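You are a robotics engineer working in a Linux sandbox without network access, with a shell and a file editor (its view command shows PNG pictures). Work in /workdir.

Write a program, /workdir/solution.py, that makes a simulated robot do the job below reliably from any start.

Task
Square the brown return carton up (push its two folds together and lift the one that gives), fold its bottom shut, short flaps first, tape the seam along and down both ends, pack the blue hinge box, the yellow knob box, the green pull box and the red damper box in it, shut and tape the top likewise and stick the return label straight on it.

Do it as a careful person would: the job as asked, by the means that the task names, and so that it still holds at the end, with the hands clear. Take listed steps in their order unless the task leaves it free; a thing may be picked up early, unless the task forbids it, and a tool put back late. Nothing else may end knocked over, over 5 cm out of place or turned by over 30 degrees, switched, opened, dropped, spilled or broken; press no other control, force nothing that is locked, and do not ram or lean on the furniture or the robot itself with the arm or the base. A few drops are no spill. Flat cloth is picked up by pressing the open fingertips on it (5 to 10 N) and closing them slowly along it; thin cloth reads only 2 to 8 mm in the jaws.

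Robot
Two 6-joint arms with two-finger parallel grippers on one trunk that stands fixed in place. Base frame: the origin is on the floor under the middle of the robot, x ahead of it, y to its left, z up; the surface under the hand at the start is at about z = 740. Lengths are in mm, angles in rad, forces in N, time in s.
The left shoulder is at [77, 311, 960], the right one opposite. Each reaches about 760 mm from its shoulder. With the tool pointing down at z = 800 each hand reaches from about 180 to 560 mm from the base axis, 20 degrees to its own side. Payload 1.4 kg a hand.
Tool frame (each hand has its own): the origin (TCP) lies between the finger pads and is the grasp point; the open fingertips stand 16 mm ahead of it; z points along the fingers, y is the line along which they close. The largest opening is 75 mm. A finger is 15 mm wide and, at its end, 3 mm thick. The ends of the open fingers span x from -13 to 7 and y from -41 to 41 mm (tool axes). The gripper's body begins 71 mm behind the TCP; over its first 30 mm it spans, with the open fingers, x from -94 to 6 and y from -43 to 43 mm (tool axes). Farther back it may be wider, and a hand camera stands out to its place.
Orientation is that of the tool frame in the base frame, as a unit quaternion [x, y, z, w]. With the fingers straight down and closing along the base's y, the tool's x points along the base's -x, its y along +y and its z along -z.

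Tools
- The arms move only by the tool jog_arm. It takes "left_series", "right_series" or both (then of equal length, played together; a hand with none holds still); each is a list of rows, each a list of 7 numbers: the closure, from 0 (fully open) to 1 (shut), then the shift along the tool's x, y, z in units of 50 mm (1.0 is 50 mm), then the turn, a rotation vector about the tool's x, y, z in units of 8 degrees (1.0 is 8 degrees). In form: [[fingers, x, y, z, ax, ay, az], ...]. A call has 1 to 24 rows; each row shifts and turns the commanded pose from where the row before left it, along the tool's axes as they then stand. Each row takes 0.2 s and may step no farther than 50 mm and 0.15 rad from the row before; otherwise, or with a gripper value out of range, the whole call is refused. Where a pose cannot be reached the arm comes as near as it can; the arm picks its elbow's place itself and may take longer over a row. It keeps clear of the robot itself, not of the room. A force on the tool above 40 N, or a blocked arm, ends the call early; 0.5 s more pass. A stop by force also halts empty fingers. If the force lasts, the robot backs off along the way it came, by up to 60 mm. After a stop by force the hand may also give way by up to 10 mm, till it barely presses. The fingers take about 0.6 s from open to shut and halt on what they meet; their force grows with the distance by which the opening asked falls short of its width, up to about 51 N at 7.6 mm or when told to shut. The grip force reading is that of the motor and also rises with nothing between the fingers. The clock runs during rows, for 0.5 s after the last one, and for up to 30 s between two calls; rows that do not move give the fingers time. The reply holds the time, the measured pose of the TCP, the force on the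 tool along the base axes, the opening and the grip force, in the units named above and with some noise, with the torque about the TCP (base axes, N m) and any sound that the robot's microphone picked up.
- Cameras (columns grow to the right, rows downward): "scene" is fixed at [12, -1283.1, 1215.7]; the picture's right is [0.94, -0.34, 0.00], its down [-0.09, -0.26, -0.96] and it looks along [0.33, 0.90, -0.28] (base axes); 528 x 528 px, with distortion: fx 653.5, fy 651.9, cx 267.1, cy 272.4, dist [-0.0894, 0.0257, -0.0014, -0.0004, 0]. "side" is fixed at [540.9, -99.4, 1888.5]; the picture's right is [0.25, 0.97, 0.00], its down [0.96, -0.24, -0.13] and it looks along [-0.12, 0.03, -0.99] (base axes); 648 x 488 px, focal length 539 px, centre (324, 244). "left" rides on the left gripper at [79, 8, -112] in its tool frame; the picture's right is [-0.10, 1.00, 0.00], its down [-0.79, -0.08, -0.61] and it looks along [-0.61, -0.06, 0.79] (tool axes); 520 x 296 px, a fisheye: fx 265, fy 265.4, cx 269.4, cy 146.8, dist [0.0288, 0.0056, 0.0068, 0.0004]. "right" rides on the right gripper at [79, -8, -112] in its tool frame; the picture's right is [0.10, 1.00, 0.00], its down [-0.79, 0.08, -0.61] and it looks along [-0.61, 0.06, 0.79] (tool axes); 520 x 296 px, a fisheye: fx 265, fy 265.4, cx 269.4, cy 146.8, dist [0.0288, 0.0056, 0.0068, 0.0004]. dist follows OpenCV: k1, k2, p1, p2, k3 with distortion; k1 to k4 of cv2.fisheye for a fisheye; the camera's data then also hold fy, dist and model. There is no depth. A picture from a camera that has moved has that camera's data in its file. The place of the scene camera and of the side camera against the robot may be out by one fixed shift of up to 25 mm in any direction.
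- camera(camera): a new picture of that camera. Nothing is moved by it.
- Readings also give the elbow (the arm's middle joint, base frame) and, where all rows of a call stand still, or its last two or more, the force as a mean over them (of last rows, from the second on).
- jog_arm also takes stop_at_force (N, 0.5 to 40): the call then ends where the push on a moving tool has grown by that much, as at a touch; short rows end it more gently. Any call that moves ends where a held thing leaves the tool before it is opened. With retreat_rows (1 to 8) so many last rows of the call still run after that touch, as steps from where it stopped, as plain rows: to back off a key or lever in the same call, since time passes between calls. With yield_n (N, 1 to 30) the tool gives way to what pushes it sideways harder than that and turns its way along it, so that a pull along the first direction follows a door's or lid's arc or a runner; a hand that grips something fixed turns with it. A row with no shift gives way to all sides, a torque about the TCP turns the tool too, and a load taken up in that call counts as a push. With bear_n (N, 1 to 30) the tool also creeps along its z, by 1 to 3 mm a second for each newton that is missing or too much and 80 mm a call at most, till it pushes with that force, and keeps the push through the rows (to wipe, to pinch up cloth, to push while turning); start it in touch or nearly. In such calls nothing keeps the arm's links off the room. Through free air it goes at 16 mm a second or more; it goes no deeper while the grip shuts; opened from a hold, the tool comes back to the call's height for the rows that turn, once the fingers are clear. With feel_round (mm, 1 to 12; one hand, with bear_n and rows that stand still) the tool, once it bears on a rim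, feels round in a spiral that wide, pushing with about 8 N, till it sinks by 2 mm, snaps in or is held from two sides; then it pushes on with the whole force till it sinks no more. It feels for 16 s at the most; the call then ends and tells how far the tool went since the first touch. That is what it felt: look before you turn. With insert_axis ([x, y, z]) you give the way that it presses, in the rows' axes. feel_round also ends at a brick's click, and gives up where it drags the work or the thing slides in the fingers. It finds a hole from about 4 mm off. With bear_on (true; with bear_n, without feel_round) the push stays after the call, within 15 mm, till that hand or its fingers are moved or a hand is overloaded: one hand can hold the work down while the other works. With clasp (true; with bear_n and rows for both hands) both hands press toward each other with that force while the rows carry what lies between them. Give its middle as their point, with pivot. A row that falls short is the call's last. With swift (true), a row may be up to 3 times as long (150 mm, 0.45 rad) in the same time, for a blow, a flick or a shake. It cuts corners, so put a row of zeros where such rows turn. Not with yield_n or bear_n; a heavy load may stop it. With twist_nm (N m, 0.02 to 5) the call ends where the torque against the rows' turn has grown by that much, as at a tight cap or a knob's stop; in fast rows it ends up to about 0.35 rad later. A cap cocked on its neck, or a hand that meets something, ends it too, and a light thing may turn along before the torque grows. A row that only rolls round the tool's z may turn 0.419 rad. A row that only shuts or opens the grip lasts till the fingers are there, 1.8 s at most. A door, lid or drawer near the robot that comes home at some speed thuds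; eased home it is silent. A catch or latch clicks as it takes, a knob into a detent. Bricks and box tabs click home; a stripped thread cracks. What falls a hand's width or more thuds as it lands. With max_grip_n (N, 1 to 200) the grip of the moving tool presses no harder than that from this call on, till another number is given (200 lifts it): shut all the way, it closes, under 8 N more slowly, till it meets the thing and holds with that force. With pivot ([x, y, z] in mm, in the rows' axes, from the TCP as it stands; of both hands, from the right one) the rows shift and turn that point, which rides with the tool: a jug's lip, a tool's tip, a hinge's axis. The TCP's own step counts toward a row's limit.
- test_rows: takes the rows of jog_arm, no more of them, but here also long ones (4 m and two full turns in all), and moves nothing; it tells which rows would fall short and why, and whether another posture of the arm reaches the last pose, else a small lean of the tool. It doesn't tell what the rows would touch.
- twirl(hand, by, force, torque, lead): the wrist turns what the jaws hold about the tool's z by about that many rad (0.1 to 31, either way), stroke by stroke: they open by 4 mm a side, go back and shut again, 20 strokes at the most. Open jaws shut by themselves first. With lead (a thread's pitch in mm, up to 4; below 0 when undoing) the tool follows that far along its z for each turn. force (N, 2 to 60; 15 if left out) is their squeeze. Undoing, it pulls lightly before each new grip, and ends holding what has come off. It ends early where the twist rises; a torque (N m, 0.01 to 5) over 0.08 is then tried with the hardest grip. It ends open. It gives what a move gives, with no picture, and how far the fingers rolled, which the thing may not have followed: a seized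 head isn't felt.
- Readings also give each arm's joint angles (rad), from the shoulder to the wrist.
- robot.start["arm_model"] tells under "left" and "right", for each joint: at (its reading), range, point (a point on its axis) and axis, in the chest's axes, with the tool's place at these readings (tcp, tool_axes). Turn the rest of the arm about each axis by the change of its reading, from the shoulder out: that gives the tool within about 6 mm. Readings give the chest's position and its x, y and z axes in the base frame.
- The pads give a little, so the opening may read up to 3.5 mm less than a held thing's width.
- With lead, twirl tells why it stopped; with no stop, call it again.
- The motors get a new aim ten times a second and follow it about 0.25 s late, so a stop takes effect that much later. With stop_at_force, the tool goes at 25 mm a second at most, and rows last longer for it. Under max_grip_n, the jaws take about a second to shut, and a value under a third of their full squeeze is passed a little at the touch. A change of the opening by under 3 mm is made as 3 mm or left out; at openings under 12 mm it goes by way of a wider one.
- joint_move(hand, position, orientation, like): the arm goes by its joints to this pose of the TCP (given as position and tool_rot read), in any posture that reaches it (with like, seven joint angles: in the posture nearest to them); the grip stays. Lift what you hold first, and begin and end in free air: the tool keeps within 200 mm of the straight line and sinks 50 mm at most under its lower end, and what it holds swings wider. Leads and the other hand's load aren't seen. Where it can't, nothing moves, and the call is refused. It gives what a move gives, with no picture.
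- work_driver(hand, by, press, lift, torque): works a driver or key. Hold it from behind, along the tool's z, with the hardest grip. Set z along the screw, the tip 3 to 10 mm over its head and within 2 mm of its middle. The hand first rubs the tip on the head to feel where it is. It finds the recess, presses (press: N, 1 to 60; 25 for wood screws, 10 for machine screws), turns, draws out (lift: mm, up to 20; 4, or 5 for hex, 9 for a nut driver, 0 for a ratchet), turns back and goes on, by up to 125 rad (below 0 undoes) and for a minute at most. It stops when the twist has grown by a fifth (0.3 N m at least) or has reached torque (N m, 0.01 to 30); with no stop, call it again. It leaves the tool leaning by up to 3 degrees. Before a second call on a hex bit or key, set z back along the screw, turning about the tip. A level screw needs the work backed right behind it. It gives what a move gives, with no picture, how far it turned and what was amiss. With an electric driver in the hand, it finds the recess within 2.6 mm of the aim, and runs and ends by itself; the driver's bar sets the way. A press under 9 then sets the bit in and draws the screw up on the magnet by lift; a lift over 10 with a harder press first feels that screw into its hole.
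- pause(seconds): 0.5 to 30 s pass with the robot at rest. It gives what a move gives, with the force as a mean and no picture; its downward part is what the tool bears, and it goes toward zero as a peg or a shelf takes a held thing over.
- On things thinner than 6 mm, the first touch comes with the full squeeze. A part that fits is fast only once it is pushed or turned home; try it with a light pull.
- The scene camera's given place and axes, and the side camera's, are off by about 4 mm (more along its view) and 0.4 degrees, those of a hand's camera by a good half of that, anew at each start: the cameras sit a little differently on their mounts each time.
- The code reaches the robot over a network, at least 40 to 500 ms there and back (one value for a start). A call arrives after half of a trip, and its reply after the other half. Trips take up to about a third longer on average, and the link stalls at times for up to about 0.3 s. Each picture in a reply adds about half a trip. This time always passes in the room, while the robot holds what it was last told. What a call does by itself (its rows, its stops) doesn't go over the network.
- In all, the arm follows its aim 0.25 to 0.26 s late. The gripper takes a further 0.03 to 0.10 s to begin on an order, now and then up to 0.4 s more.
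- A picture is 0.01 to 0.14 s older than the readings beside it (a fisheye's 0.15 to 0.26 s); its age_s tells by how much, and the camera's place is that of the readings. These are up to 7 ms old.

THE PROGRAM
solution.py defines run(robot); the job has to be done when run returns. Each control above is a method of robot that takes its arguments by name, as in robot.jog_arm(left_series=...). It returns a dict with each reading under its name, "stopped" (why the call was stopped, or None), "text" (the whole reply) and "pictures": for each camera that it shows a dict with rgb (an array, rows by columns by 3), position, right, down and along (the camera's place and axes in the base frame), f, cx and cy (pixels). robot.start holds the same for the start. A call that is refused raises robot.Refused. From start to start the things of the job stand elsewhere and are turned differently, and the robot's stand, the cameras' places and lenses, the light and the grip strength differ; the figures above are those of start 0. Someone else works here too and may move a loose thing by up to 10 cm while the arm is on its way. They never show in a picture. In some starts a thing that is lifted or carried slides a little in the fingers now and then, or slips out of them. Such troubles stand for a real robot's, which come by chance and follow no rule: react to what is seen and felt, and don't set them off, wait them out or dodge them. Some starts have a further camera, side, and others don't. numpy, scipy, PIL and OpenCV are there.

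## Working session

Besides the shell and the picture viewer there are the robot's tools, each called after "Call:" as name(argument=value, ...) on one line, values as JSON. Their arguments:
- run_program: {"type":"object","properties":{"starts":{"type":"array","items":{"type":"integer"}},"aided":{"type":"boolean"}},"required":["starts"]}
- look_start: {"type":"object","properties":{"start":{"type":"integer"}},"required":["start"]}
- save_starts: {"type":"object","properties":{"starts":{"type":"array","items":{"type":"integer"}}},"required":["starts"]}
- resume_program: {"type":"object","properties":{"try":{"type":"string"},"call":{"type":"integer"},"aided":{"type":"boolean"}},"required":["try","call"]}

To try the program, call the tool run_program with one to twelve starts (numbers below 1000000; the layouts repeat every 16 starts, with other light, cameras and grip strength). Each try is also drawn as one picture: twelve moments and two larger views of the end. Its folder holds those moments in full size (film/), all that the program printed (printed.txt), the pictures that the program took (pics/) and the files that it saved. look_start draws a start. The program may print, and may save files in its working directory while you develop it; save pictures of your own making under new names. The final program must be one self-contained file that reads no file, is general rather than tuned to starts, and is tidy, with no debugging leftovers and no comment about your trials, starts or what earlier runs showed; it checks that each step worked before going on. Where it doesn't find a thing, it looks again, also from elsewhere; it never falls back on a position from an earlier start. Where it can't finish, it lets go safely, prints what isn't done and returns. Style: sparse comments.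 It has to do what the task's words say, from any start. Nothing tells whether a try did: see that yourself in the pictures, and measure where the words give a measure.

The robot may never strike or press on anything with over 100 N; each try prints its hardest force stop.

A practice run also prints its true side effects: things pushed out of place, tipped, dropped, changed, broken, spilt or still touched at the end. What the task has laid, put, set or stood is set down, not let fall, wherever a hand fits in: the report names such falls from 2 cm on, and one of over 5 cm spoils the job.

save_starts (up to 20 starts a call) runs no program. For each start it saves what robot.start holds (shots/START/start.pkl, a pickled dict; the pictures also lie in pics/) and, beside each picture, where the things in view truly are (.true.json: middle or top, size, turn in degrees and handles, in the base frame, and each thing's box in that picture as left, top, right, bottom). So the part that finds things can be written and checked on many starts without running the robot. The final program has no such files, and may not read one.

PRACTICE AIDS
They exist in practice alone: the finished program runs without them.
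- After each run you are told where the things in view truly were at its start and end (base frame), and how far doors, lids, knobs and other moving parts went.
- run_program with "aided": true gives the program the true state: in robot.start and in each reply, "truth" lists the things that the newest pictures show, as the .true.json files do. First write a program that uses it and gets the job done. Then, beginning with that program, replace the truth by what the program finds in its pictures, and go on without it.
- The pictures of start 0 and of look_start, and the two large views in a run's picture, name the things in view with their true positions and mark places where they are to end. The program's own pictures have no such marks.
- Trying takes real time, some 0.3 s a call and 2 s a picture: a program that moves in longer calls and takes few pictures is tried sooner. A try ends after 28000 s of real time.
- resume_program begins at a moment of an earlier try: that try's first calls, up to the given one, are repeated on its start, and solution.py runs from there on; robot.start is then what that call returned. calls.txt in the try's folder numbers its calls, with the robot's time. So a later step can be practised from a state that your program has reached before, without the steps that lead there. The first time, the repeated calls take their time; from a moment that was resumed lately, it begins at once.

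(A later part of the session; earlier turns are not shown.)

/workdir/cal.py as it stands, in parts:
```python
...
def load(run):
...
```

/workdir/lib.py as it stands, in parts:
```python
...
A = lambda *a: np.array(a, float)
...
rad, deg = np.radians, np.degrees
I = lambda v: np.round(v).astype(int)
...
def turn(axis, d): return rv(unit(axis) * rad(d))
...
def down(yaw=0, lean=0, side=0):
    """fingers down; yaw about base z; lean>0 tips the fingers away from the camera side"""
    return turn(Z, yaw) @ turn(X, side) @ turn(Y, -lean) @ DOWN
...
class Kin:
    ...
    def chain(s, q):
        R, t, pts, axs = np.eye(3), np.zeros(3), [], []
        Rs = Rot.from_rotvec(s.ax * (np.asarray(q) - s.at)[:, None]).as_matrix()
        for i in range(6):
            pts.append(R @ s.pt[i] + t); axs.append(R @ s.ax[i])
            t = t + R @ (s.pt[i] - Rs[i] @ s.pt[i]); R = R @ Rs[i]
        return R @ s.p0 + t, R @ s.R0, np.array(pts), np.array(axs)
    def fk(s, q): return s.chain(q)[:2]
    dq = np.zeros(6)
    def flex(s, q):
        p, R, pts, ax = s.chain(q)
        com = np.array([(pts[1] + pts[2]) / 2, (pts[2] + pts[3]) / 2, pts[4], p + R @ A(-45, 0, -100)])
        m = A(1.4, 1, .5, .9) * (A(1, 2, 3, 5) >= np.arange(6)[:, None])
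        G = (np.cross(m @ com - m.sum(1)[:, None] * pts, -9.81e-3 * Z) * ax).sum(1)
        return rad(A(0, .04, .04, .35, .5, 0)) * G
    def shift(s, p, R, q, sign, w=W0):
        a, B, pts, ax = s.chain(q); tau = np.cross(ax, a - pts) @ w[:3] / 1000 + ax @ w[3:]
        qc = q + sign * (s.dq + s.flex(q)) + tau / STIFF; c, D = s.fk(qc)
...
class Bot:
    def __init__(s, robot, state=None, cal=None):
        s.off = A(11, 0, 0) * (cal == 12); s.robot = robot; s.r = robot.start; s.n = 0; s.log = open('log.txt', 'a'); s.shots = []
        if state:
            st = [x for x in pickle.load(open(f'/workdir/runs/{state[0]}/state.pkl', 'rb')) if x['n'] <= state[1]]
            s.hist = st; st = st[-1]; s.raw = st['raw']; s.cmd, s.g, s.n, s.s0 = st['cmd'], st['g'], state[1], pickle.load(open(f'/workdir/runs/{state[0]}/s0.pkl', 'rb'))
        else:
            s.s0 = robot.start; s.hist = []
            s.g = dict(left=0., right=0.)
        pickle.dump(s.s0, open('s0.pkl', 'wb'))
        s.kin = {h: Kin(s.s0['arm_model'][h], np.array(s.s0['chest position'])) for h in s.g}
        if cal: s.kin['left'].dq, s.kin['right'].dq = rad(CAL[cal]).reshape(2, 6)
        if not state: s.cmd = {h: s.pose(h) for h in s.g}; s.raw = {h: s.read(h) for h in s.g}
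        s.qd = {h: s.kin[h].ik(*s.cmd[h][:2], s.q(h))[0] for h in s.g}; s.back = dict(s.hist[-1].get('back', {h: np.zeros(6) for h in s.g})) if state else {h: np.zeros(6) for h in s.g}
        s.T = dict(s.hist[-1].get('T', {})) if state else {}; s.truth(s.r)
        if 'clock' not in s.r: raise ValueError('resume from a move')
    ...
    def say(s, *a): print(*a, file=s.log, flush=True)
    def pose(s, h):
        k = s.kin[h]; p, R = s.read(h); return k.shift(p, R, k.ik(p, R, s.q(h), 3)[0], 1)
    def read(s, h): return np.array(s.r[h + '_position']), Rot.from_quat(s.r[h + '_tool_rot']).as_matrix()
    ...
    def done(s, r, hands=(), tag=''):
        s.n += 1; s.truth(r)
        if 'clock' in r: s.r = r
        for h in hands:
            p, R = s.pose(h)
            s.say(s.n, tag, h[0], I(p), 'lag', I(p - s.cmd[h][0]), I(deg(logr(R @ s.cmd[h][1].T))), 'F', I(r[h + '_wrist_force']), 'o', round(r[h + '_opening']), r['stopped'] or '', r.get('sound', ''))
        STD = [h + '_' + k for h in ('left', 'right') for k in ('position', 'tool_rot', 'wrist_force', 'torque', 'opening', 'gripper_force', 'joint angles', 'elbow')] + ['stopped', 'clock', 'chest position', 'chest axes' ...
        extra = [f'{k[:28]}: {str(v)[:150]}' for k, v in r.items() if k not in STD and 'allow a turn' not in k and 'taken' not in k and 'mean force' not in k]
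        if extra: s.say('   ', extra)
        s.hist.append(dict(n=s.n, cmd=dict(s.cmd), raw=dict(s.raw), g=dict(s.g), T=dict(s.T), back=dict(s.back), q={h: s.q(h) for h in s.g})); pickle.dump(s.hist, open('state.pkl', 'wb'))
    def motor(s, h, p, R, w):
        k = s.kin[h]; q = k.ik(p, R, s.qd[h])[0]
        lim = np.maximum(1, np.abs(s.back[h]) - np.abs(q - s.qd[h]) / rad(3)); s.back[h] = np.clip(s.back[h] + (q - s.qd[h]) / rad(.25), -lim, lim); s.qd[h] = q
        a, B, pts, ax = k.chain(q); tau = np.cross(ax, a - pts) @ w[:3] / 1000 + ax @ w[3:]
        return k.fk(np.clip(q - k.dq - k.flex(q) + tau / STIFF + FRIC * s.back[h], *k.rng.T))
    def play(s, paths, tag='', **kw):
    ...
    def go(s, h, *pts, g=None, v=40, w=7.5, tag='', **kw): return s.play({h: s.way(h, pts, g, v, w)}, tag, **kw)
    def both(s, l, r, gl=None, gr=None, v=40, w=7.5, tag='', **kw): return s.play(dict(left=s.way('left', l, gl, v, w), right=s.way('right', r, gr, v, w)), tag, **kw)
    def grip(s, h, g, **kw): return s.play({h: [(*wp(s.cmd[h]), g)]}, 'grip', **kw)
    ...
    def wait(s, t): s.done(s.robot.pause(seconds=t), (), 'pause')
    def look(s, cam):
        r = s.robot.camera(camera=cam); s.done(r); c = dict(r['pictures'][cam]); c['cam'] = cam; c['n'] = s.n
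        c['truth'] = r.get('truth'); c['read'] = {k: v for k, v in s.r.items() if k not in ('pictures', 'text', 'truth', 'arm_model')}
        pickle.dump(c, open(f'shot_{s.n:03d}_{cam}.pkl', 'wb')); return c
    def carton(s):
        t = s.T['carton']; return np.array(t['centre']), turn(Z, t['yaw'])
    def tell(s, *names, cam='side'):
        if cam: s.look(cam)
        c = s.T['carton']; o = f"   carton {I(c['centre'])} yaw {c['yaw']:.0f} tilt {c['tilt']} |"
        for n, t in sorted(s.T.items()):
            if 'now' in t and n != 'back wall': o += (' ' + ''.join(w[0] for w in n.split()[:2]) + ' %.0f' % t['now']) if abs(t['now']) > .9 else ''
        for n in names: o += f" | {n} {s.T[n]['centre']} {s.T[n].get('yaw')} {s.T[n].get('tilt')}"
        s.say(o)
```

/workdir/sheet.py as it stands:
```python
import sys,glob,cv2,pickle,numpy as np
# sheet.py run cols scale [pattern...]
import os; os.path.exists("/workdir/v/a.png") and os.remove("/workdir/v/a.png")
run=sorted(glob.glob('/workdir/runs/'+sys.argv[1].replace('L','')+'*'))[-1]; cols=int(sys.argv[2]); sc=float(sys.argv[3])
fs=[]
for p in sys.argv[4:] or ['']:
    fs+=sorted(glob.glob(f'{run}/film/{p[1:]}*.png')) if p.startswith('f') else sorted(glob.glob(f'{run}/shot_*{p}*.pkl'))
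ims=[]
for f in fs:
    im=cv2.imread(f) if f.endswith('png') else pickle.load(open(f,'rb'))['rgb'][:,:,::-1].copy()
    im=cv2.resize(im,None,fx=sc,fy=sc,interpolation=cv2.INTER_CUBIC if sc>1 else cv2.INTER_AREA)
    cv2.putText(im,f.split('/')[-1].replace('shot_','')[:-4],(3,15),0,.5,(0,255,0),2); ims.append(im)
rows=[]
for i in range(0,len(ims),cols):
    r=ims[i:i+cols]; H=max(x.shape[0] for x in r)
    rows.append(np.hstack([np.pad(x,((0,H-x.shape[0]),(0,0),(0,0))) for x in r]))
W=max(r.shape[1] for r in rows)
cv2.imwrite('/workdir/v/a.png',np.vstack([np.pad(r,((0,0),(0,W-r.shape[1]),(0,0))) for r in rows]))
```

Call:
resume_program(try="015_start12", call=2, aided=true)

```text
start 12: the program ran to its end; ended at 51 s after 34 calls; force stops 0; side effects: return carton right bottom is still touched; return carton front bottom is still touched; picture: runs/024_start12/film.png
truly, at the start (base frame, mm): brown return carton middle [430.0, 133.0, 742.0], turned -94.0 degrees; blue hinge box middle [457.0, 318.0, 759.0], turned 5.0 degrees; brown return carton inside top [386.0, 137.0, 818.0], turned -94.0 degrees; yellow knob box middle [555.0, 435.0, 759.0], turned 135.0 degrees; green pull box middle [685.0, 58.0, 755.0], turned -119.0 degrees; red damper box middle [673.0, 280.0, 754.0], turned -76.0 degrees; return label middle [547.0, -405.0, 815.0], turned -90.0 degrees; brown return carton back bottom flap middle [330.0, -9.0, 751.0], turned to 0.0 degrees (shut 90.0, open 0.0); brown return carton back wall middle [418.0, -16.0, 751.0], turned to 178.0 degrees (shut 90.0, open 0.0); brown return carton left bottom flap middle [348.0, 175.0, 748.0], turned to 0.0 degrees (shut 90.0, open 0.0); brown return carton left wall middle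 [433.0, 168.0, 748.0], turned to 2.0 degrees (shut 90.0, open 0.0); brown return carton front bottom flap middle [341.0, 140.0, 742.0], turned to 0.0 degrees (shut 90.0, open 0.0); brown return carton back top flap middle [507.0, -23.0, 751.0], turned to 0.0 degrees (shut 90.0, open 0.0); brown return carton left top flap middle [517.0, 162.0, 748.0], turned to 0.0 degrees (shut 90.0, open 0.0); brown return carton front top flap middle [519.0, 126.0, 742.0], turned to 0.0 degrees (shut 90.0, open 0.0); red tape gun middle [545.0, -205.0, 769.0], turned 24.0 degrees
truly, at the end (base frame, mm): brown return carton middle [456.0, 134.0, 742.0], turned -95.0 degrees; blue hinge box middle [457.0, 318.0, 759.0], turned 5.0 degrees; brown return carton inside top [412.0, 138.0, 819.0], turned -95.0 degrees; yellow knob box middle [555.0, 435.0, 759.0], turned 135.0 degrees; green pull box middle [685.0, 58.0, 755.0], turned -119.0 degrees; red damper box middle [673.0, 280.0, 754.0], turned -76.0 degrees; return label middle [547.0, -405.0, 815.0], turned -90.0 degrees; brown return carton front bottom flap middle [368.0, 142.0, 742.0], turned to -0.1 degrees (shut 90.0, open 0.0); brown return carton back bottom flap middle [366.0, 121.0, 894.0], turned to -0.4 degrees (shut 90.0, open 0.0); brown return carton right bottom flap middle [362.0, 21.0, 818.0], turned to 3.4 degrees (shut 90.0, open 0.0); brown return carton left bottom flap middle [380.0, 242.0, 818.0], turned to 0.2 degrees (shut 90.0, open 0.0); brown return carton back wall middle [454.0, 113.0, 894.0], turned to 98.1 degrees (shut 90.0, open 0.0); brown return carton right wall middle [446.0, 12.0, 818.0], turned to 81.9 degrees (shut 90.0, open 0.0); brown return carton left wall middle [464.0, 235.0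, 818.0], turned to 81.9 degrees (shut 90.0, open 0.0); brown return carton right top flap middle [531.0, 5.0, 817.0], turned to -0.0 degrees (shut 90.0, open 0.0); brown return carton back top flap middle [543.0, 106.0, 894.0], turned to 0.1 degrees (shut 90.0, open 0.0)
truly, parts that move: brown return carton back bottom flap turns from 90 (shut) to 0 (open) degrees: 0 at the start, -0.4 to 0.2 on the way, -0.4 at the end; brown return carton back wall turns from 90 (shut) to 0 (open) degrees: 178 at the start, 76.7 to 178 on the way, 98.1 at the end; brown return carton left bottom flap turns from 90 (shut) to 0 (open) degrees: 0 at the start, 0 to 0.2 on the way, 0.2 at the end; brown return carton left wall turns from 90 (shut) to 0 (open) degrees: 2 at the start, 2 to 103.3 on the way, 81.9 at the end; brown return carton front bottom flap turns from 90 (shut) to 0 (open) degrees: 0 at the start, -0.1 to 0.1 on the way, -0.1 at the end; brown return carton back top flap turns from 90 (shut) to 0 (open) degrees: 0 at the start, 0 to 0.1 on the way, 0.1 at the end; brown return carton left top flap turns from 90 (shut) to 0 (open) degrees: 0 at the start, 0 to 0 on the way, 0 at the end; brown return carton front top flap turns from 90 (shut) to 0 (open) degrees: 0 at the start, 0 to 0.1 on the way, 0.1 at the end
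```

```bash
cd /workdir; ./ll
```

```text
 carton [419 133 742] yaw -94 tilt 0 | lw 2
4 l [268 68 761] lag [-2 0 1] [0 0 0] F [0 0 1] o 0 
5 l [290 66 758] lag [0 -1 -2] [0 0 0] F [0 -1 -1] o 0 
 carton [438 133 742] yaw -94 tilt 0 | lw 2
7 l [294 144 763] lag [1 1 -2] [0 0 0] F [0 -2 -1] o 0 
8 l [290 149 751] lag [-3 6 -3] [1 1 0] F [-2 -1 6] o 0 
z0 -2.691281501846788
9 l [296 144 757] lag [0 1 0] [0 0 0] F [-1 1 2] o 0 
5.307433234210748
10 l [311 144 755] lag [-2 2 -1] [0 0 0] F [-2 2 2] o 0 
3.591429939186014
 carton [444 134 742] yaw -95 tilt 0 | lw 2
13 l [310 144 753] lag [-3 2 -2] [0 1 0] F [-3 1 10] o 0 
1.2231054283085996
 carton [445 134 742] yaw -95 tilt 0 | lw 2
16 r [318 -118 827] lag [0 0 -1] [0 0 0] F [0 0 1] o 75 
17 r [317 -113 789] lag [-1 -1 1] [0 0 0] F [0 -1 1] o 75 
18 r [316 -114 776] lag [-2 -1 -2] [-1 0 0] F [0 0 0] o 75 
19 r [320 -97 775] lag [0 -7 -3] [-1 1 -1] F [-2 -5 3] o 75 
 carton [445 134 742] yaw -95 tilt 0 | lw 2
21 r [320 -90 806] lag [0 -10 -7] [-2 1 -1] F [1 -5 -2] o 75 
 carton [445 134 742] yaw -95 tilt 0 | lw 14
23 r [322 -72 839] lag [-1 -8 -6] [-2 1 -1] F [0 -3 -2] o 75 
 carton [445 134 742] yaw -95 tilt 0 | lw 30
25 r [325 -41 873] lag [0 -8 -3] [-1 1 -1] F [-3 -5 1] o 75 
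 carton [445 134 742] yaw -95 tilt 0 | lw 48
27 r [327 0 897] lag [-1 -5 -1] [-1 0 -1] F [-3 -4 0] o 75 
 carton [445 134 742] yaw -95 tilt 0 | lw 68
29 r [331 44 906] lag [-1 -5 0] [-1 1 0] F [-1 -2 0] o 75 
 carton [445 134 742] yaw -95 tilt 0 | lw 88 rb 6 rw 88
31 r [334 77 899] lag [-1 -5 -2] [-1 0 0] F [-1 -3 0] o 75 
 carton [445 134 742] yaw -95 tilt 0 | lw 103 rb 6 rw 103
33 r [329 27 905] lag [-2 -5 -8] [-2 1 0] F [2 0 -2] o 75 
 carton [445 134 742] yaw -95 tilt 0 | lw 82 rb 3 rw 82
 carton [445 134 742] yaw -95 tilt 0 | lw 82 rb 3 rw 82
```

```bash
cd /workdir; cp solution.py exp_square.py
cat > solution.py <<'E'
import sys; sys.path.insert(0,'/workdir')
from lib import *
def run(robot):
    b=Bot(robot,('024_start12',31),cal=12); b.tell()
    c,C=b.carton(); c[2]=740; yaw=b.T['carton']['yaw']
    W=lambda x,y,z:c+C@A(x,y,z)
    tip=lambda p,R,F=(0,0,0):(p-R@A(0,0,15),R,C@A(*F))
    one=lambda p,R,F=(0,0,0):(p-R@A(0,-39,16),R,C@A(*F))
    RR=down(yaw+90,0,42); y=-105
    def arc(t):
        a=rad(t); r=128; return one(W(110+r*np.cos(a)+3*np.sin(a),y,r*np.sin(a)),RR,(-1.,0,0))
    b.go('right',arc(110),v=8); b.tell()
    b.go('right',one(W(95,y,128),RR),one(W(150,y,130),RR),one(W(190,y,130),RR),v=8); b.tell(cam='right'); b.wait(5); b.tell(cam='right')
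    R2=down(yaw+90,0,65)
    b.go('right',tip(W(150,-105,95),R2),g=1); b.go('right',tip(W(125,-105,80),R2)); b.tell(cam='right')
    def fl(t,r=55,o=4):
        a=rad(t); return tip(W(110-r*np.sin(a)+o*np.cos(a),-47-r*np.cos(a)-(o+5*np.sin(a))*np.sin(a),80),R2)
    for t in (20,45):
        b.go('right',*[fl(u) for u in np.linspace(0,t,6)],v=8); b.tell(cam='right')
        b.go('right',*[fl(u,o=9) for u in np.linspace(t,0,6)],v=15); b.tell(cam='right')
    b.go('right',*[fl(u) for u in np.linspace(0,80,10)],v=8); b.tell(cam='right')
    b.go('right',*[fl(u,o=9) for u in np.linspace(80,0,6)],v=15); b.tell(cam='right'); b.wait(10); b.tell(cam='right')
E
python3 dry.py 12
```

```text
dry ok
```

Call:
resume_program(try="024_start12", call=31, aided=true)

```text
start 12: the program ran to its end; ended at 90 s after 24 calls; force stops 0; side effects: return carton right bottom is still touched; picture: runs/025_start12/film.png
truly, at the start (base frame, mm): brown return carton middle [430.0, 133.0, 742.0], turned -94.0 degrees; blue hinge box middle [457.0, 318.0, 759.0], turned 5.0 degrees; brown return carton inside top [386.0, 137.0, 818.0], turned -94.0 degrees; yellow knob box middle [555.0, 435.0, 759.0], turned 135.0 degrees; green pull box middle [685.0, 58.0, 755.0], turned -119.0 degrees; red damper box middle [673.0, 280.0, 754.0], turned -76.0 degrees; return label middle [547.0, -405.0, 815.0], turned -90.0 degrees; brown return carton back bottom flap middle [330.0, -9.0, 751.0], turned to 0.0 degrees (shut 90.0, open 0.0); brown return carton back wall middle [418.0, -16.0, 751.0], turned to 178.0 degrees (shut 90.0, open 0.0); brown return carton left bottom flap middle [348.0, 175.0, 748.0], turned to 0.0 degrees (shut 90.0, open 0.0); brown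 return carton left wall middle [433.0, 168.0, 748.0], turned to 2.0 degrees (shut 90.0, open 0.0); brown return carton front bottom flap middle [341.0, 140.0, 742.0], turned to 0.0 degrees (shut 90.0, open 0.0); brown return carton back top flap middle [507.0, -23.0, 751.0], turned to 0.0 degrees (shut 90.0, open 0.0); brown return carton left top flap middle [517.0, 162.0, 748.0], turned to 0.0 degrees (shut 90.0, open 0.0); brown return carton front top flap middle [519.0, 126.0, 742.0], turned to 0.0 degrees (shut 90.0, open 0.0); red tape gun middle [545.0, -205.0, 769.0], turned 24.0 degrees
truly, at the end (base frame, mm): brown return carton middle [464.0, 48.0, 742.0], turned -89.0 degrees; blue hinge box middle [457.0, 318.0, 759.0], turned 5.0 degrees; brown return carton inside top [419.0, 47.0, 819.0], turned -89.0 degrees; yellow knob box middle [555.0, 435.0, 759.0], turned 135.0 degrees; green pull box middle [685.0, 58.0, 755.0], turned -119.0 degrees; red damper box middle [673.0, 280.0, 754.0], turned -76.0 degrees; return label middle [547.0, -405.0, 815.0], turned -90.0 degrees; brown return carton right bottom flap middle [380.0, -11.0, 797.0], turned to 1.6 degrees (shut 90.0, open 0.0); brown return carton left bottom flap middle [376.0, 210.0, 795.0], turned to 0.6 degrees (shut 90.0, open 0.0); brown return carton back bottom flap middle [373.0, 152.0, 850.0], turned to 1.3 degrees (shut 90.0, open 0.0); brown return carton front bottom flap middle [376.0, 46.0, 742.0], turned to 0.6 degrees (shut 90.0, open 0.0); brown return carton right wall middle [465.0, -10.0, 798.0], turned to 135.0 degrees (shut 90.0, open 0.0); brown return carton left wall middle [461.0, 212.0, 796.0], turned to 135.0 degrees (shut 90.0, open 0.0); brown return carton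 back wall middle [461.0, 154.0, 852.0], turned to 45.0 degrees (shut 90.0, open 0.0); brown return carton right top flap middle [550.0, -9.0, 799.0], turned to -0.0 degrees (shut 90.0, open 0.0); brown return carton front top flap middle [553.0, 49.0, 743.0], turned to 0.1 degrees (shut 90.0, open 0.0)
truly, parts that move: brown return carton back bottom flap turns from 90 (shut) to 0 (open) degrees: 0 at the start, -0.4 to 1.5 on the way, 1.3 at the end; brown return carton back wall turns from 90 (shut) to 0 (open) degrees: 178 at the start, 45 to 178 on the way, 45 at the end; brown return carton left bottom flap turns from 90 (shut) to 0 (open) degrees: 0 at the start, 0 to 0.6 on the way, 0.6 at the end; brown return carton left wall turns from 90 (shut) to 0 (open) degrees: 2 at the start, 2 to 135 on the way, 135 at the end; brown return carton front bottom flap turns from 90 (shut) to 0 (open) degrees: 0 at the start, -0.1 to 5.2 on the way, 0.6 at the end; brown return carton back top flap turns from 90 (shut) to 0 (open) degrees: 0 at the start, 0 to 0.1 on the way, 0.1 at the end; brown return carton left top flap turns from 90 (shut) to 0 (open) degrees: 0 at the start, 0 to 0 on the way, 0 at the end; brown return carton front top flap turns from 90 (shut) to 0 (open) degrees: 0 at the start, 0 to 0.1 on the way, 0.1 at the end
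```

```bash
cd /workdir; ./ll
```

```text
 carton [445 134 742] yaw -95 tilt 0 | lw 103 rb 6 rw 103
33 r [336 90 900] lag [0 -3 2] [-1 0 -1] F [-2 -3 0] o 75 
 carton [445 134 742] yaw -95 tilt 0 | lw 109 rb 6 rw 109
35 r [325 -29 905] lag [-1 -1 -3] [0 1 0] F [1 1 -1] o 75 
 carton [445 134 742] yaw -95 tilt 0 | lw 59 rb 1 rw 59
 carton [445 134 742] yaw -95 tilt 0 | lw 58 rb 1 rw 58
39 r [319 -10 886] lag [-7 10 45] [9 -2 6] F [-5 -3 13] o 2 
40 r [318 22 884] lag [-10 17 58] [11 -4 9] F [-2 -2 13] o 2 
 carton [445 134 746] yaw -95 tilt 5 | bb 1 fb 5 lw 92 rb 2 rw 92
42 r [323 53 881] lag [-13 18 55] [10 -4 8] F [-4 1 12] o 2 
 carton [445 134 746] yaw -95 tilt 5 | bb 1 fb 5 lw 104 rb 1 rw 104
44 r [320 30 884] lag [-12 19 58] [11 -4 9] F [-4 3 13] o 2 
 carton [445 134 746] yaw -95 tilt 5 | bb 1 fb 5 lw 96 rw 96
46 r [330 74 876] lag [-17 19 50] [9 -2 8] F [-6 2 12] o 2 
 carton [445 134 744] yaw -95 tilt 3 | fb 3 lw 113 rb 1 rw 113
48 r [319 29 884] lag [-12 19 58] [11 -4 8] F [-4 2 12] o 2 
 carton [445 134 746] yaw -95 tilt 5 | bb 2 fb 5 lw 96 rw 96
50 r [331 76 885] lag [0 0 0] [0 0 0] F [-1 0 1] o 0 stopped in row 12 (right hand): the held thing left the tool; the commanded pose is now the measured one 
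 ['stopped in row 12 (right han: the held thing left the tool; the commanded pose is now the measured one']
 carton [446 142 742] yaw -97 tilt 0 | bb 1 lw 110 rb 1 rw 110
52 r [342 21 850] lag [10 10 23] [4 -4 0] F [0 3 4] o 0 
 carton [453 48 742] yaw -89 tilt 0 | bb 1 lw 135 rb 2 rw 135
 carton [453 48 742] yaw -89 tilt 1 | bb 1 lw 135 rb 2 rw 135
```

```bash
cd /workdir; cat > solution.py <<'E'
import sys; sys.path.insert(0,'/workdir')
from lib import *
def run(robot):
    b=Bot(robot,('024_start12',31),cal=12); b.tell()
    c,C=b.carton(); c[2]=740; yaw=b.T['carton']['yaw']
    W=lambda x,y,z:c+C@A(x,y,z)
    one=lambda p,R,F=(0,0,0):(p-R@A(0,-39,16),R,C@A(*F))
    RR=down(yaw+90,0,42); y=-105
    def arc(t,o=3,f=-1,y=y):
        a=rad(t); r=128; return one(W(110+r*np.cos(a)+o*np.sin(a),y,r*np.sin(a)-o*np.cos(a)),RR,(f,0,0))
    t0=105
    for t,hold in ((110,20),(120,0),(120,20),(130,0),(130,20)):
        b.go('right',*[arc(u) for u in np.linspace(t0,t,6)],v=15); b.tell(cam='right')
        if hold: b.wait(hold)
        b.go('right',*[arc(u,o=8,f=0) for u in np.linspace(t,50,12)],v=15); b.tell(cam='right'); t0=50
        b.wait(3); b.tell(cam='right')
E
python3 dry.py 12
```

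```text
dry ok
```

Call:
resume_program(try="024_start12", call=31, aided=true)

```text
start 12: the program ran to its end; ended at 172 s after 34 calls; force stops 0; side effects: return carton back bottom is still touched; return carton front bottom is still touched; picture: runs/026_start12/film.png
truly, at the start (base frame, mm): brown return carton middle [430.0, 133.0, 742.0], turned -94.0 degrees; blue hinge box middle [457.0, 318.0, 759.0], turned 5.0 degrees; brown return carton inside top [386.0, 137.0, 818.0], turned -94.0 degrees; yellow knob box middle [555.0, 435.0, 759.0], turned 135.0 degrees; green pull box middle [685.0, 58.0, 755.0], turned -119.0 degrees; red damper box middle [673.0, 280.0, 754.0], turned -76.0 degrees; return label middle [547.0, -405.0, 815.0], turned -90.0 degrees; brown return carton back bottom flap middle [330.0, -9.0, 751.0], turned to 0.0 degrees (shut 90.0, open 0.0); brown return carton back wall middle [418.0, -16.0, 751.0], turned to 178.0 degrees (shut 90.0, open 0.0); brown return carton left bottom flap middle [348.0, 175.0, 748.0], turned to 0.0 degrees (shut 90.0, open 0.0); brown return carton left wall middle [433.0, 168.0, 748.0], turned to 2.0 degrees (shut 90.0, open 0.0); brown return carton front bottom flap middle [341.0, 140.0, 742.0], turned to 0.0 degrees (shut 90.0, open 0.0); brown return carton back top flap middle [507.0, -23.0, 751.0], turned to 0.0 degrees (shut 90.0, open 0.0); brown return carton left top flap middle [517.0, 162.0, 748.0], turned to 0.0 degrees (shut 90.0, open 0.0); brown return carton front top flap middle [519.0, 126.0, 742.0], turned to 0.0 degrees (shut 90.0, open 0.0); red tape gun middle [545.0, -205.0, 769.0], turned 24.0 degrees
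truly, at the end (base frame, mm): brown return carton middle [457.0, 135.0, 742.0], turned -95.0 degrees; blue hinge box middle [457.0, 318.0, 759.0], turned 5.0 degrees; brown return carton inside top [412.0, 138.0, 819.0], turned -95.0 degrees; yellow knob box middle [555.0, 435.0, 759.0], turned 135.0 degrees; green pull box middle [685.0, 58.0, 755.0], turned -119.0 degrees; red damper box middle [673.0, 280.0, 754.0], turned -76.0 degrees; return label middle [547.0, -405.0, 815.0], turned -90.0 degrees; brown return carton front bottom flap middle [368.0, 142.0, 742.0], turned to 0.0 degrees (shut 90.0, open 0.0); brown return carton right bottom flap middle [362.0, 11.0, 816.0], turned to 1.5 degrees (shut 90.0, open 0.0); brown return carton left bottom flap middle [380.0, 233.0, 816.0], turned to 0.2 degrees (shut 90.0, open 0.0); brown return carton right wall middle [446.0, 3.0, 816.0], turned to 74.5 degrees (shut 90.0, open 0.0); brown return carton back bottom flap middle [365.0, 102.0, 889.0], turned to 1.9 degrees (shut 90.0, open 0.0); brown return carton back wall middle [454.0, 95.0, 890.0], turned to 105.5 degrees (shut 90.0, open 0.0); brown return carton left wall middle [464.0, 226.0, 817.0], turned to 74.5 degrees (shut 90.0, open 0.0); brown return carton right top flap middle [531.0, -4.0, 815.0], turned to -0.0 degrees (shut 90.0, open 0.0); brown return carton front top flap middle [545.0, 127.0, 742.0], turned to 0.1 degrees (shut 90.0, open 0.0)
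truly, parts that move: brown return carton back bottom flap turns from 90 (shut) to 0 (open) degrees: 0 at the start, -0.4 to 2.4 on the way, 1.9 at the end; brown return carton back wall turns from 90 (shut) to 0 (open) degrees: 178 at the start, 56.2 to 178 on the way, 105.5 at the end; brown return carton left bottom flap turns from 90 (shut) to 0 (open) degrees: 0 at the start, 0 to 0.2 on the way, 0.2 at the end; brown return carton left wall turns from 90 (shut) to 0 (open) degrees: 2 at the start, 2 to 123.8 on the way, 74.5 at the end; brown return carton front bottom flap turns from 90 (shut) to 0 (open) degrees: 0 at the start, 0 to 0 on the way, 0 at the end; brown return carton back top flap turns from 90 (shut) to 0 (open) degrees: 0 at the start, 0 to 0.1 on the way, 0.1 at the end; brown return carton left top flap turns from 90 (shut) to 0 (open) degrees: 0 at the start, 0 to 0 on the way, 0 at the end; brown return carton front top flap turns from 90 (shut) to 0 (open) degrees: 0 at the start, 0 to 0.1 on the way, 0.1 at the end
```

```bash
cd /workdir; ./ll
```

```text
 carton [445 134 742] yaw -95 tilt 0 | lw 103 rb 6 rw 103
33 r [336 90 901] lag [0 -3 2] [0 0 0] F [-3 -4 0] o 75 
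 carton [445 134 742] yaw -95 tilt 0 | lw 109 rb 6 rw 109
36 r [325 -38 870] lag [0 -1 -1] [0 0 0] F [1 1 0] o 75 
 carton [445 134 742] yaw -95 tilt 0 | lw 60 rb 1 rw 60
 carton [445 134 742] yaw -95 tilt 0 | lw 60 rb 1 rw 60
40 r [338 111 892] lag [0 -2 2] [0 0 0] F [0 -2 0] o 75 
 carton [445 134 742] yaw -95 tilt 0 | lw 120 rb 3 rw 120
42 r [324 -38 867] lag [0 -1 -4] [0 0 0] F [0 0 0] o 75 
 carton [445 134 742] yaw -95 tilt 0 | lw 65 rb 1 rw 65
 carton [445 134 742] yaw -95 tilt 0 | lw 65 rb 1 rw 65
46 r [338 112 893] lag [0 -1 2] [0 0 0] F [-1 -4 0] o 75 
 carton [445 134 742] yaw -95 tilt 0 | lw 120 rb 2 rw 120
49 r [324 -36 870] lag [-1 0 -1] [0 0 0] F [0 1 0] o 75 
 carton [446 134 742] yaw -95 tilt 0 | lw 70 rb 1 rw 70
 carton [446 134 742] yaw -95 tilt 0 | lw 70 rb 1 rw 70
53 r [338 121 891] lag [-1 -11 13] [0 1 1] F [0 -9 6] o 75 
 ['the left forearm leant on so: ']
 carton [446 134 742] yaw -95 tilt 0 | lw 123 rb 2 rw 123
55 r [324 -35 871] lag [0 1 0] [0 1 0] F [1 0 1] o 75 
 ['the left forearm leant on so: ']
 carton [446 134 742] yaw -95 tilt 0 | bb 2 lw 72 rb 2 rw 72
 carton [446 134 742] yaw -95 tilt 0 | bb 2 lw 72 rb 2 rw 72
59 r [338 121 891] lag [-1 -10 13] [0 1 1] F [0 -9 6] o 75 
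 ['the left forearm leant on so: ']
 carton [446 134 742] yaw -95 tilt 0 | bb 2 lw 124 rb 2 rw 124
 ['the left forearm leant on so: ']
62 r [324 -35 873] lag [0 1 2] [1 0 0] F [2 0 0] o 75 
 ['the left forearm leant on so: ']
 carton [446 135 742] yaw -95 tilt 0 | bb 2 lw 75 rb 2 rw 75
 carton [446 135 742] yaw -95 tilt 0 | bb 2 lw 74 rb 2 rw 74
```

```bash
cd /workdir
cat > solution.py <<'E'
import sys; sys.path.insert(0,'/workdir')
from lib import *
def run(robot):
    b=Bot(robot,('015_start12',2),cal=12); b.tell('red tape gun')
    g=b.T['red tape gun']; c=A(*g['centre']); G=turn(Z,g['yaw']); W=lambda *p:c+G@A(*p)
    R=down(g['yaw'],15)
    b.go('right',(W(-100,-17,90),R),g=.3); b.look('right'); b.go('right',(W(-78,-17,-7),R),v=15); b.look('right')
    b.grip('right',1); b.wait(1); b.tell('red tape gun')
    b.go('right',(W(-78,-17,10),R),(W(-78,-17,80),R),v=8); b.wait(1); b.say(b.r['right_mean force'],b.r['right_torque'],b.r['right_opening'],b.r['right_gripper_force']); b.tell('red tape gun'); b.look('right')
    b.wait(5); b.tell('red tape gun'); b.look('scene')
E
python3 dry.py 12
```

```text
Traceback (most recent call last):
  File "/workdir/dry.py", line 34, in <module>
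    runpy.run_path('/workdir/solution.py')['run'](Mock())
    ~~~~~~~~~~~~~~~~~~~~~~~~~~~~~~~~~~~~~~~~~~~~~^^^^^^^^
  File "/workdir/solution.py", line 9, in run
    b.go('right',(W(-78,-17,10),R),(W(-78,-17,80),R),v=8); b.wait(1); b.say(b.r['right_mean force'],b.r['right_torque'],b.r['right_opening'],b.r['right_gripper_force']); b.tell('red tape gun'); b.look('right')
                                                                            ~~~^^^^^^^^^^^^^^^^^^^^
KeyError: 'right_mean force'
```

Call:
resume_program(try="015_start12", call=2, aided=true)

```text
start 12: the program ran to its end; ended at 25 s after 15 calls; force stops 0; side effects: rc gun is still touched; picture: runs/027_start12/film.png
truly, at the start (base frame, mm): brown return carton middle [430.0, 133.0, 742.0], turned -94.0 degrees; blue hinge box middle [457.0, 318.0, 759.0], turned 5.0 degrees; brown return carton inside top [386.0, 137.0, 818.0], turned -94.0 degrees; yellow knob box middle [555.0, 435.0, 759.0], turned 135.0 degrees; green pull box middle [685.0, 58.0, 755.0], turned -119.0 degrees; red damper box middle [673.0, 280.0, 754.0], turned -76.0 degrees; return label middle [547.0, -405.0, 815.0], turned -90.0 degrees; brown return carton back bottom flap middle [330.0, -9.0, 751.0], turned to 0.0 degrees (shut 90.0, open 0.0); brown return carton back wall middle [418.0, -16.0, 751.0], turned to 178.0 degrees (shut 90.0, open 0.0); brown return carton left bottom flap middle [348.0, 175.0, 748.0], turned to 0.0 degrees (shut 90.0, open 0.0); brown return carton left wall middle [433.0, 168.0, 748.0], turned to 2.0 degrees (shut 90.0, open 0.0); brown return carton front bottom flap middle [341.0, 140.0, 742.0], turned to 0.0 degrees (shut 90.0, open 0.0); brown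 return carton back top flap middle [507.0, -23.0, 751.0], turned to 0.0 degrees (shut 90.0, open 0.0); brown return carton left top flap middle [517.0, 162.0, 748.0], turned to 0.0 degrees (shut 90.0, open 0.0); brown return carton front top flap middle [519.0, 126.0, 742.0], turned to 0.0 degrees (shut 90.0, open 0.0); red tape gun middle [545.0, -205.0, 769.0], turned 24.0 degrees
truly, at the end (base frame, mm): brown return carton middle [430.0, 133.0, 742.0], turned -94.0 degrees; blue hinge box middle [457.0, 318.0, 759.0], turned 5.0 degrees; brown return carton inside top [386.0, 137.0, 818.0], turned -94.0 degrees; yellow knob box middle [555.0, 435.0, 759.0], turned 135.0 degrees; green pull box middle [685.0, 58.0, 755.0], turned -119.0 degrees; red damper box middle [673.0, 280.0, 754.0], turned -76.0 degrees; return label middle [547.0, -405.0, 815.0], turned -90.0 degrees; red tape gun middle [522.0, -206.0, 829.0], turned 23.0 degrees; brown return carton left bottom flap middle [348.0, 175.0, 748.0], turned to 0.0 degrees (shut 90.0, open 0.0); brown return carton front bottom flap middle [341.0, 140.0, 742.0], turned to 0.0 degrees (shut 90.0, open 0.0); label feeder middle [573.0, -404.0, 777.0], turned -90.0 degrees; brown return carton left wall middle [433.0, 168.0, 748.0], turned to 2.0 degrees (shut 90.0, open 0.0); brown return carton right top flap middle [500.0, -58.0, 744.0], turned to -0.0 degrees (shut 90.0, open 0.0); brown return carton right wall middle [416.0, -51.0, 744.0], turned to 2.0 degrees (shut 90.0, open 0.0); brown return carton back top flap middle [507.0, -23.0, 751.0], turned to 0.0 degrees (shut 90.0, open 0.0); brown return carton back wall middle [418.0, -16.0, 751.0], turned to 178.0 degrees (shut 90.0, open 0.0)
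truly, parts that move: brown return carton back bottom flap turns from 90 (shut) to 0 (open) degrees: 0 at the start, 0 to 0 on the way, 0 at the end; brown return carton back wall turns from 90 (shut) to 0 (open) degrees: 178 at the start, 178 to 178 on the way, 178 at the end; brown return carton left bottom flap turns from 90 (shut) to 0 (open) degrees: 0 at the start, 0 to 0 on the way, 0 at the end; brown return carton left wall turns from 90 (shut) to 0 (open) degrees: 2 at the start, 2 to 2 on the way, 2 at the end; brown return carton front bottom flap turns from 90 (shut) to 0 (open) degrees: 0 at the start, 0 to 0 on the way, 0 at the end; brown return carton back top flap turns from 90 (shut) to 0 (open) degrees: 0 at the start, 0 to 0 on the way, 0 at the end; brown return carton left top flap turns from 90 (shut) to 0 (open) degrees: 0 at the start, 0 to 0 on the way, 0 at the end; brown return carton front top flap turns from 90 (shut) to 0 (open) degrees: 0 at the start, 0 to 0 on the way, 0 at the end
```

```bash
cd /workdir; ./ll; python3 sheet.py L 2 1 right scene
```

```text
 carton [419 133 742] yaw -94 tilt 0 | lw 2 | red tape gun [534.0, -205.0, 769.0] 24.0 0
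4 r [449 -262 860] lag [0 -1 1] [0 0 0] F [-2 0 0] o 53 
6 r [469 -251 763] lag [0 1 1] [0 0 0] F [-3 0 1] o 53 
8 grip r [471 -251 763] lag [2 1 1] [0 0 -1] F [-2 0 1] o 22 
 carton [419 133 742] yaw -94 tilt 0 | lw 2 rw 2 | red tape gun [534.0, -203.0, 769.0] 23.0 0
11 r [451 -255 830] lag [-19 -3 -19] [-1 5 0] F [0 -1 -6] o 22 
[0.3, -0.2, -5.25] [-0.21, 0.31, 0.01] 21.8 50.7
 carton [419 133 742] yaw -94 tilt 0 | lw 2 rw 2 | red tape gun [510.0, -206.0, 828.0] 23.0 5
 carton [419 133 742] yaw -94 tilt 0 | lw 2 rw 2 | red tape gun [511.0, -206.0, 829.0] 23.0 5
```

View /workdir/v/a.png

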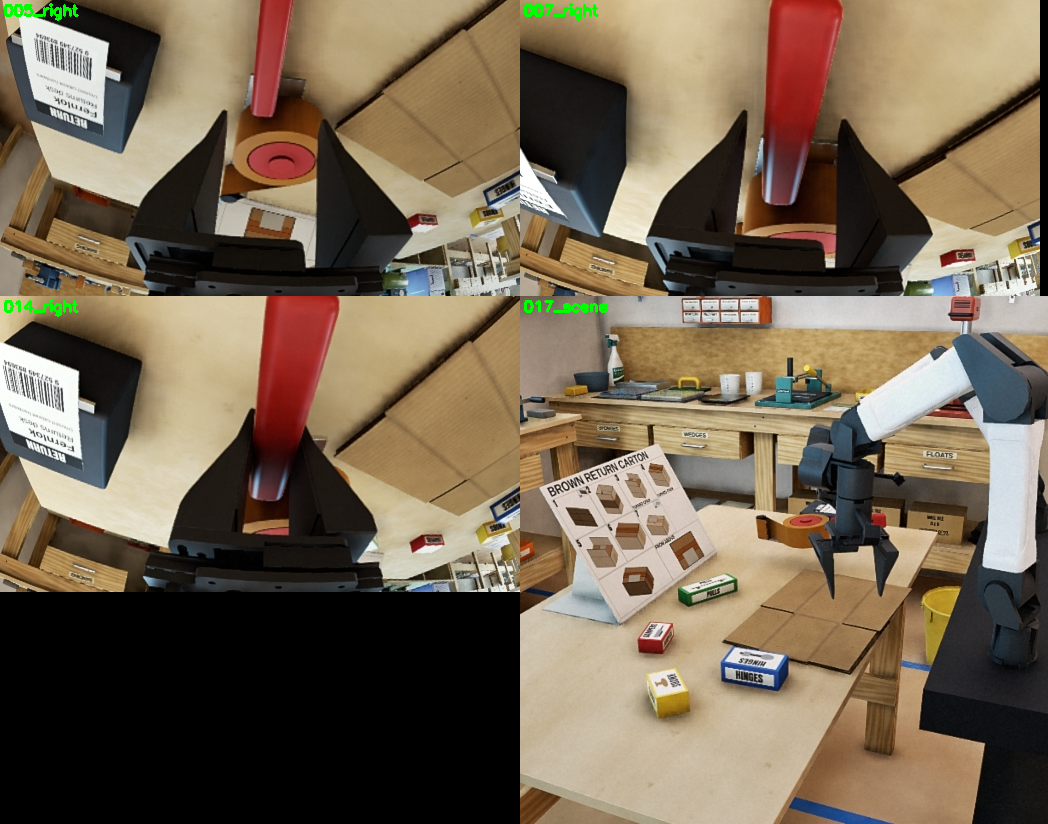

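```bash
cd /workdir
python3 - <<'E'
s=open('/workdir/lib.py').read()
s=s.replace("""        return rad(A(0, .04, .04, .35, .5, 0)) * G""","""        if s.load: G = G + (np.cross(p + R @ s.load[1] - pts, -1e-3 * s.load[0] * Z) * ax).sum(1)
        return rad(A(0, .04, .04, .35, .5, 0)) * G""").replace("    dq = np.zeros(6)\n","    dq = np.zeros(6); load = None\n")
s=s.replace("""        return k.fk(np.clip(q - k.dq""","""        if k.load: tau = tau + np.cross(ax, a + B @ k.load[1] - pts)[:, 2] * k.load[0] / 1000
        return k.fk(np.clip(q - k.dq""")
s=s.replace("back=dict(s.back),","back=dict(s.back), load={h: s.kin[h].load for h in s.g},")
s=s.replace("        if not state: s.cmd","        if state:\n            for h in s.g: s.kin[h].load = st.get('load', {}).get(h)\n        if not state: s.cmd")
open('/workdir/lib.py','w').write(s)
E
cat > gunlib.py <<'E'
from lib import *
ROLL=A(141,-50,0)
class Gun:
    def __init__(s,gx=-78,lam=15): s.p=A(gx,-17,-7); s.R=down(0,lam); s.load=(5.2,s.R.T@(A(-6,-10,0)-s.p))
    def lying(s,c,yaw): G=turn(Z,yaw); return (c+G@s.p,G@s.R)
    def at(s,P,az,al,F=(0,0,0)):
        """roller centre at P; nose points to azimuth az, al degrees down"""
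        G=turn(Z,az)@turn(Y,al)@turn(X,90); r=G@(ROLL-s.p); F=A(*F)
        return (P-r,G@s.R,np.r_[F,np.cross(r,F)/1000])
    def roller(s,p,R): G=R@s.R.T; return p+G@(ROLL-s.p)
E
cat > solution.py <<'E'
import sys; sys.path.insert(0,'/workdir')
from gunlib import *
def run(robot):
    b=Bot(robot,('015_start12',2),cal=12); b.tell('red tape gun')
    g=b.T['red tape gun']; c=A(*g['centre']); yaw=g['yaw']; U=Gun(-70,35)
    p,R=U.lying(c,yaw)
    b.go('right',(p-R@A(0,0,80),R),g=.3); b.go('right',(p,R),v=15); b.grip('right',1)
    b.kin['right'].load=U.load
    b.go('right',(p+15*Z,R),v=4); b.go('right',(p+200*Z,R),v=25); b.tell('red tape gun')
    az=20; d=turn(Z,az)@X; P=A(520,20,764)
    b.both([(A(400,215,850),down(-75,35)),(A(420,180,764),down(-75,35),(0,0,-8))],[U.at(P+120*Z,az,60),U.at(P+25*Z,az,60)],gl=1,v=25,w=5)
    def st(): b.tell('red tape gun'); b.say('   roller',I(U.roller(*b.pose('right')))); b.look('left')
    st()
    b.go('right',U.at(P,az,60),U.at(P,az,60,(0,0,-4)),v=5); st()
    b.go('right',U.at(P-40*d,az,60,(0,0,-4)),v=5); st()
    b.go('right',U.at(P-100*d,az,60,(0,0,-4)),v=5); st()
    b.go('right',U.at(P-100*d,az,60),U.at(P-100*d+30*Z,az,60),v=5); st(); b.look('scene')
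E
python3 dry.py 12
```

```text
dry ok
```

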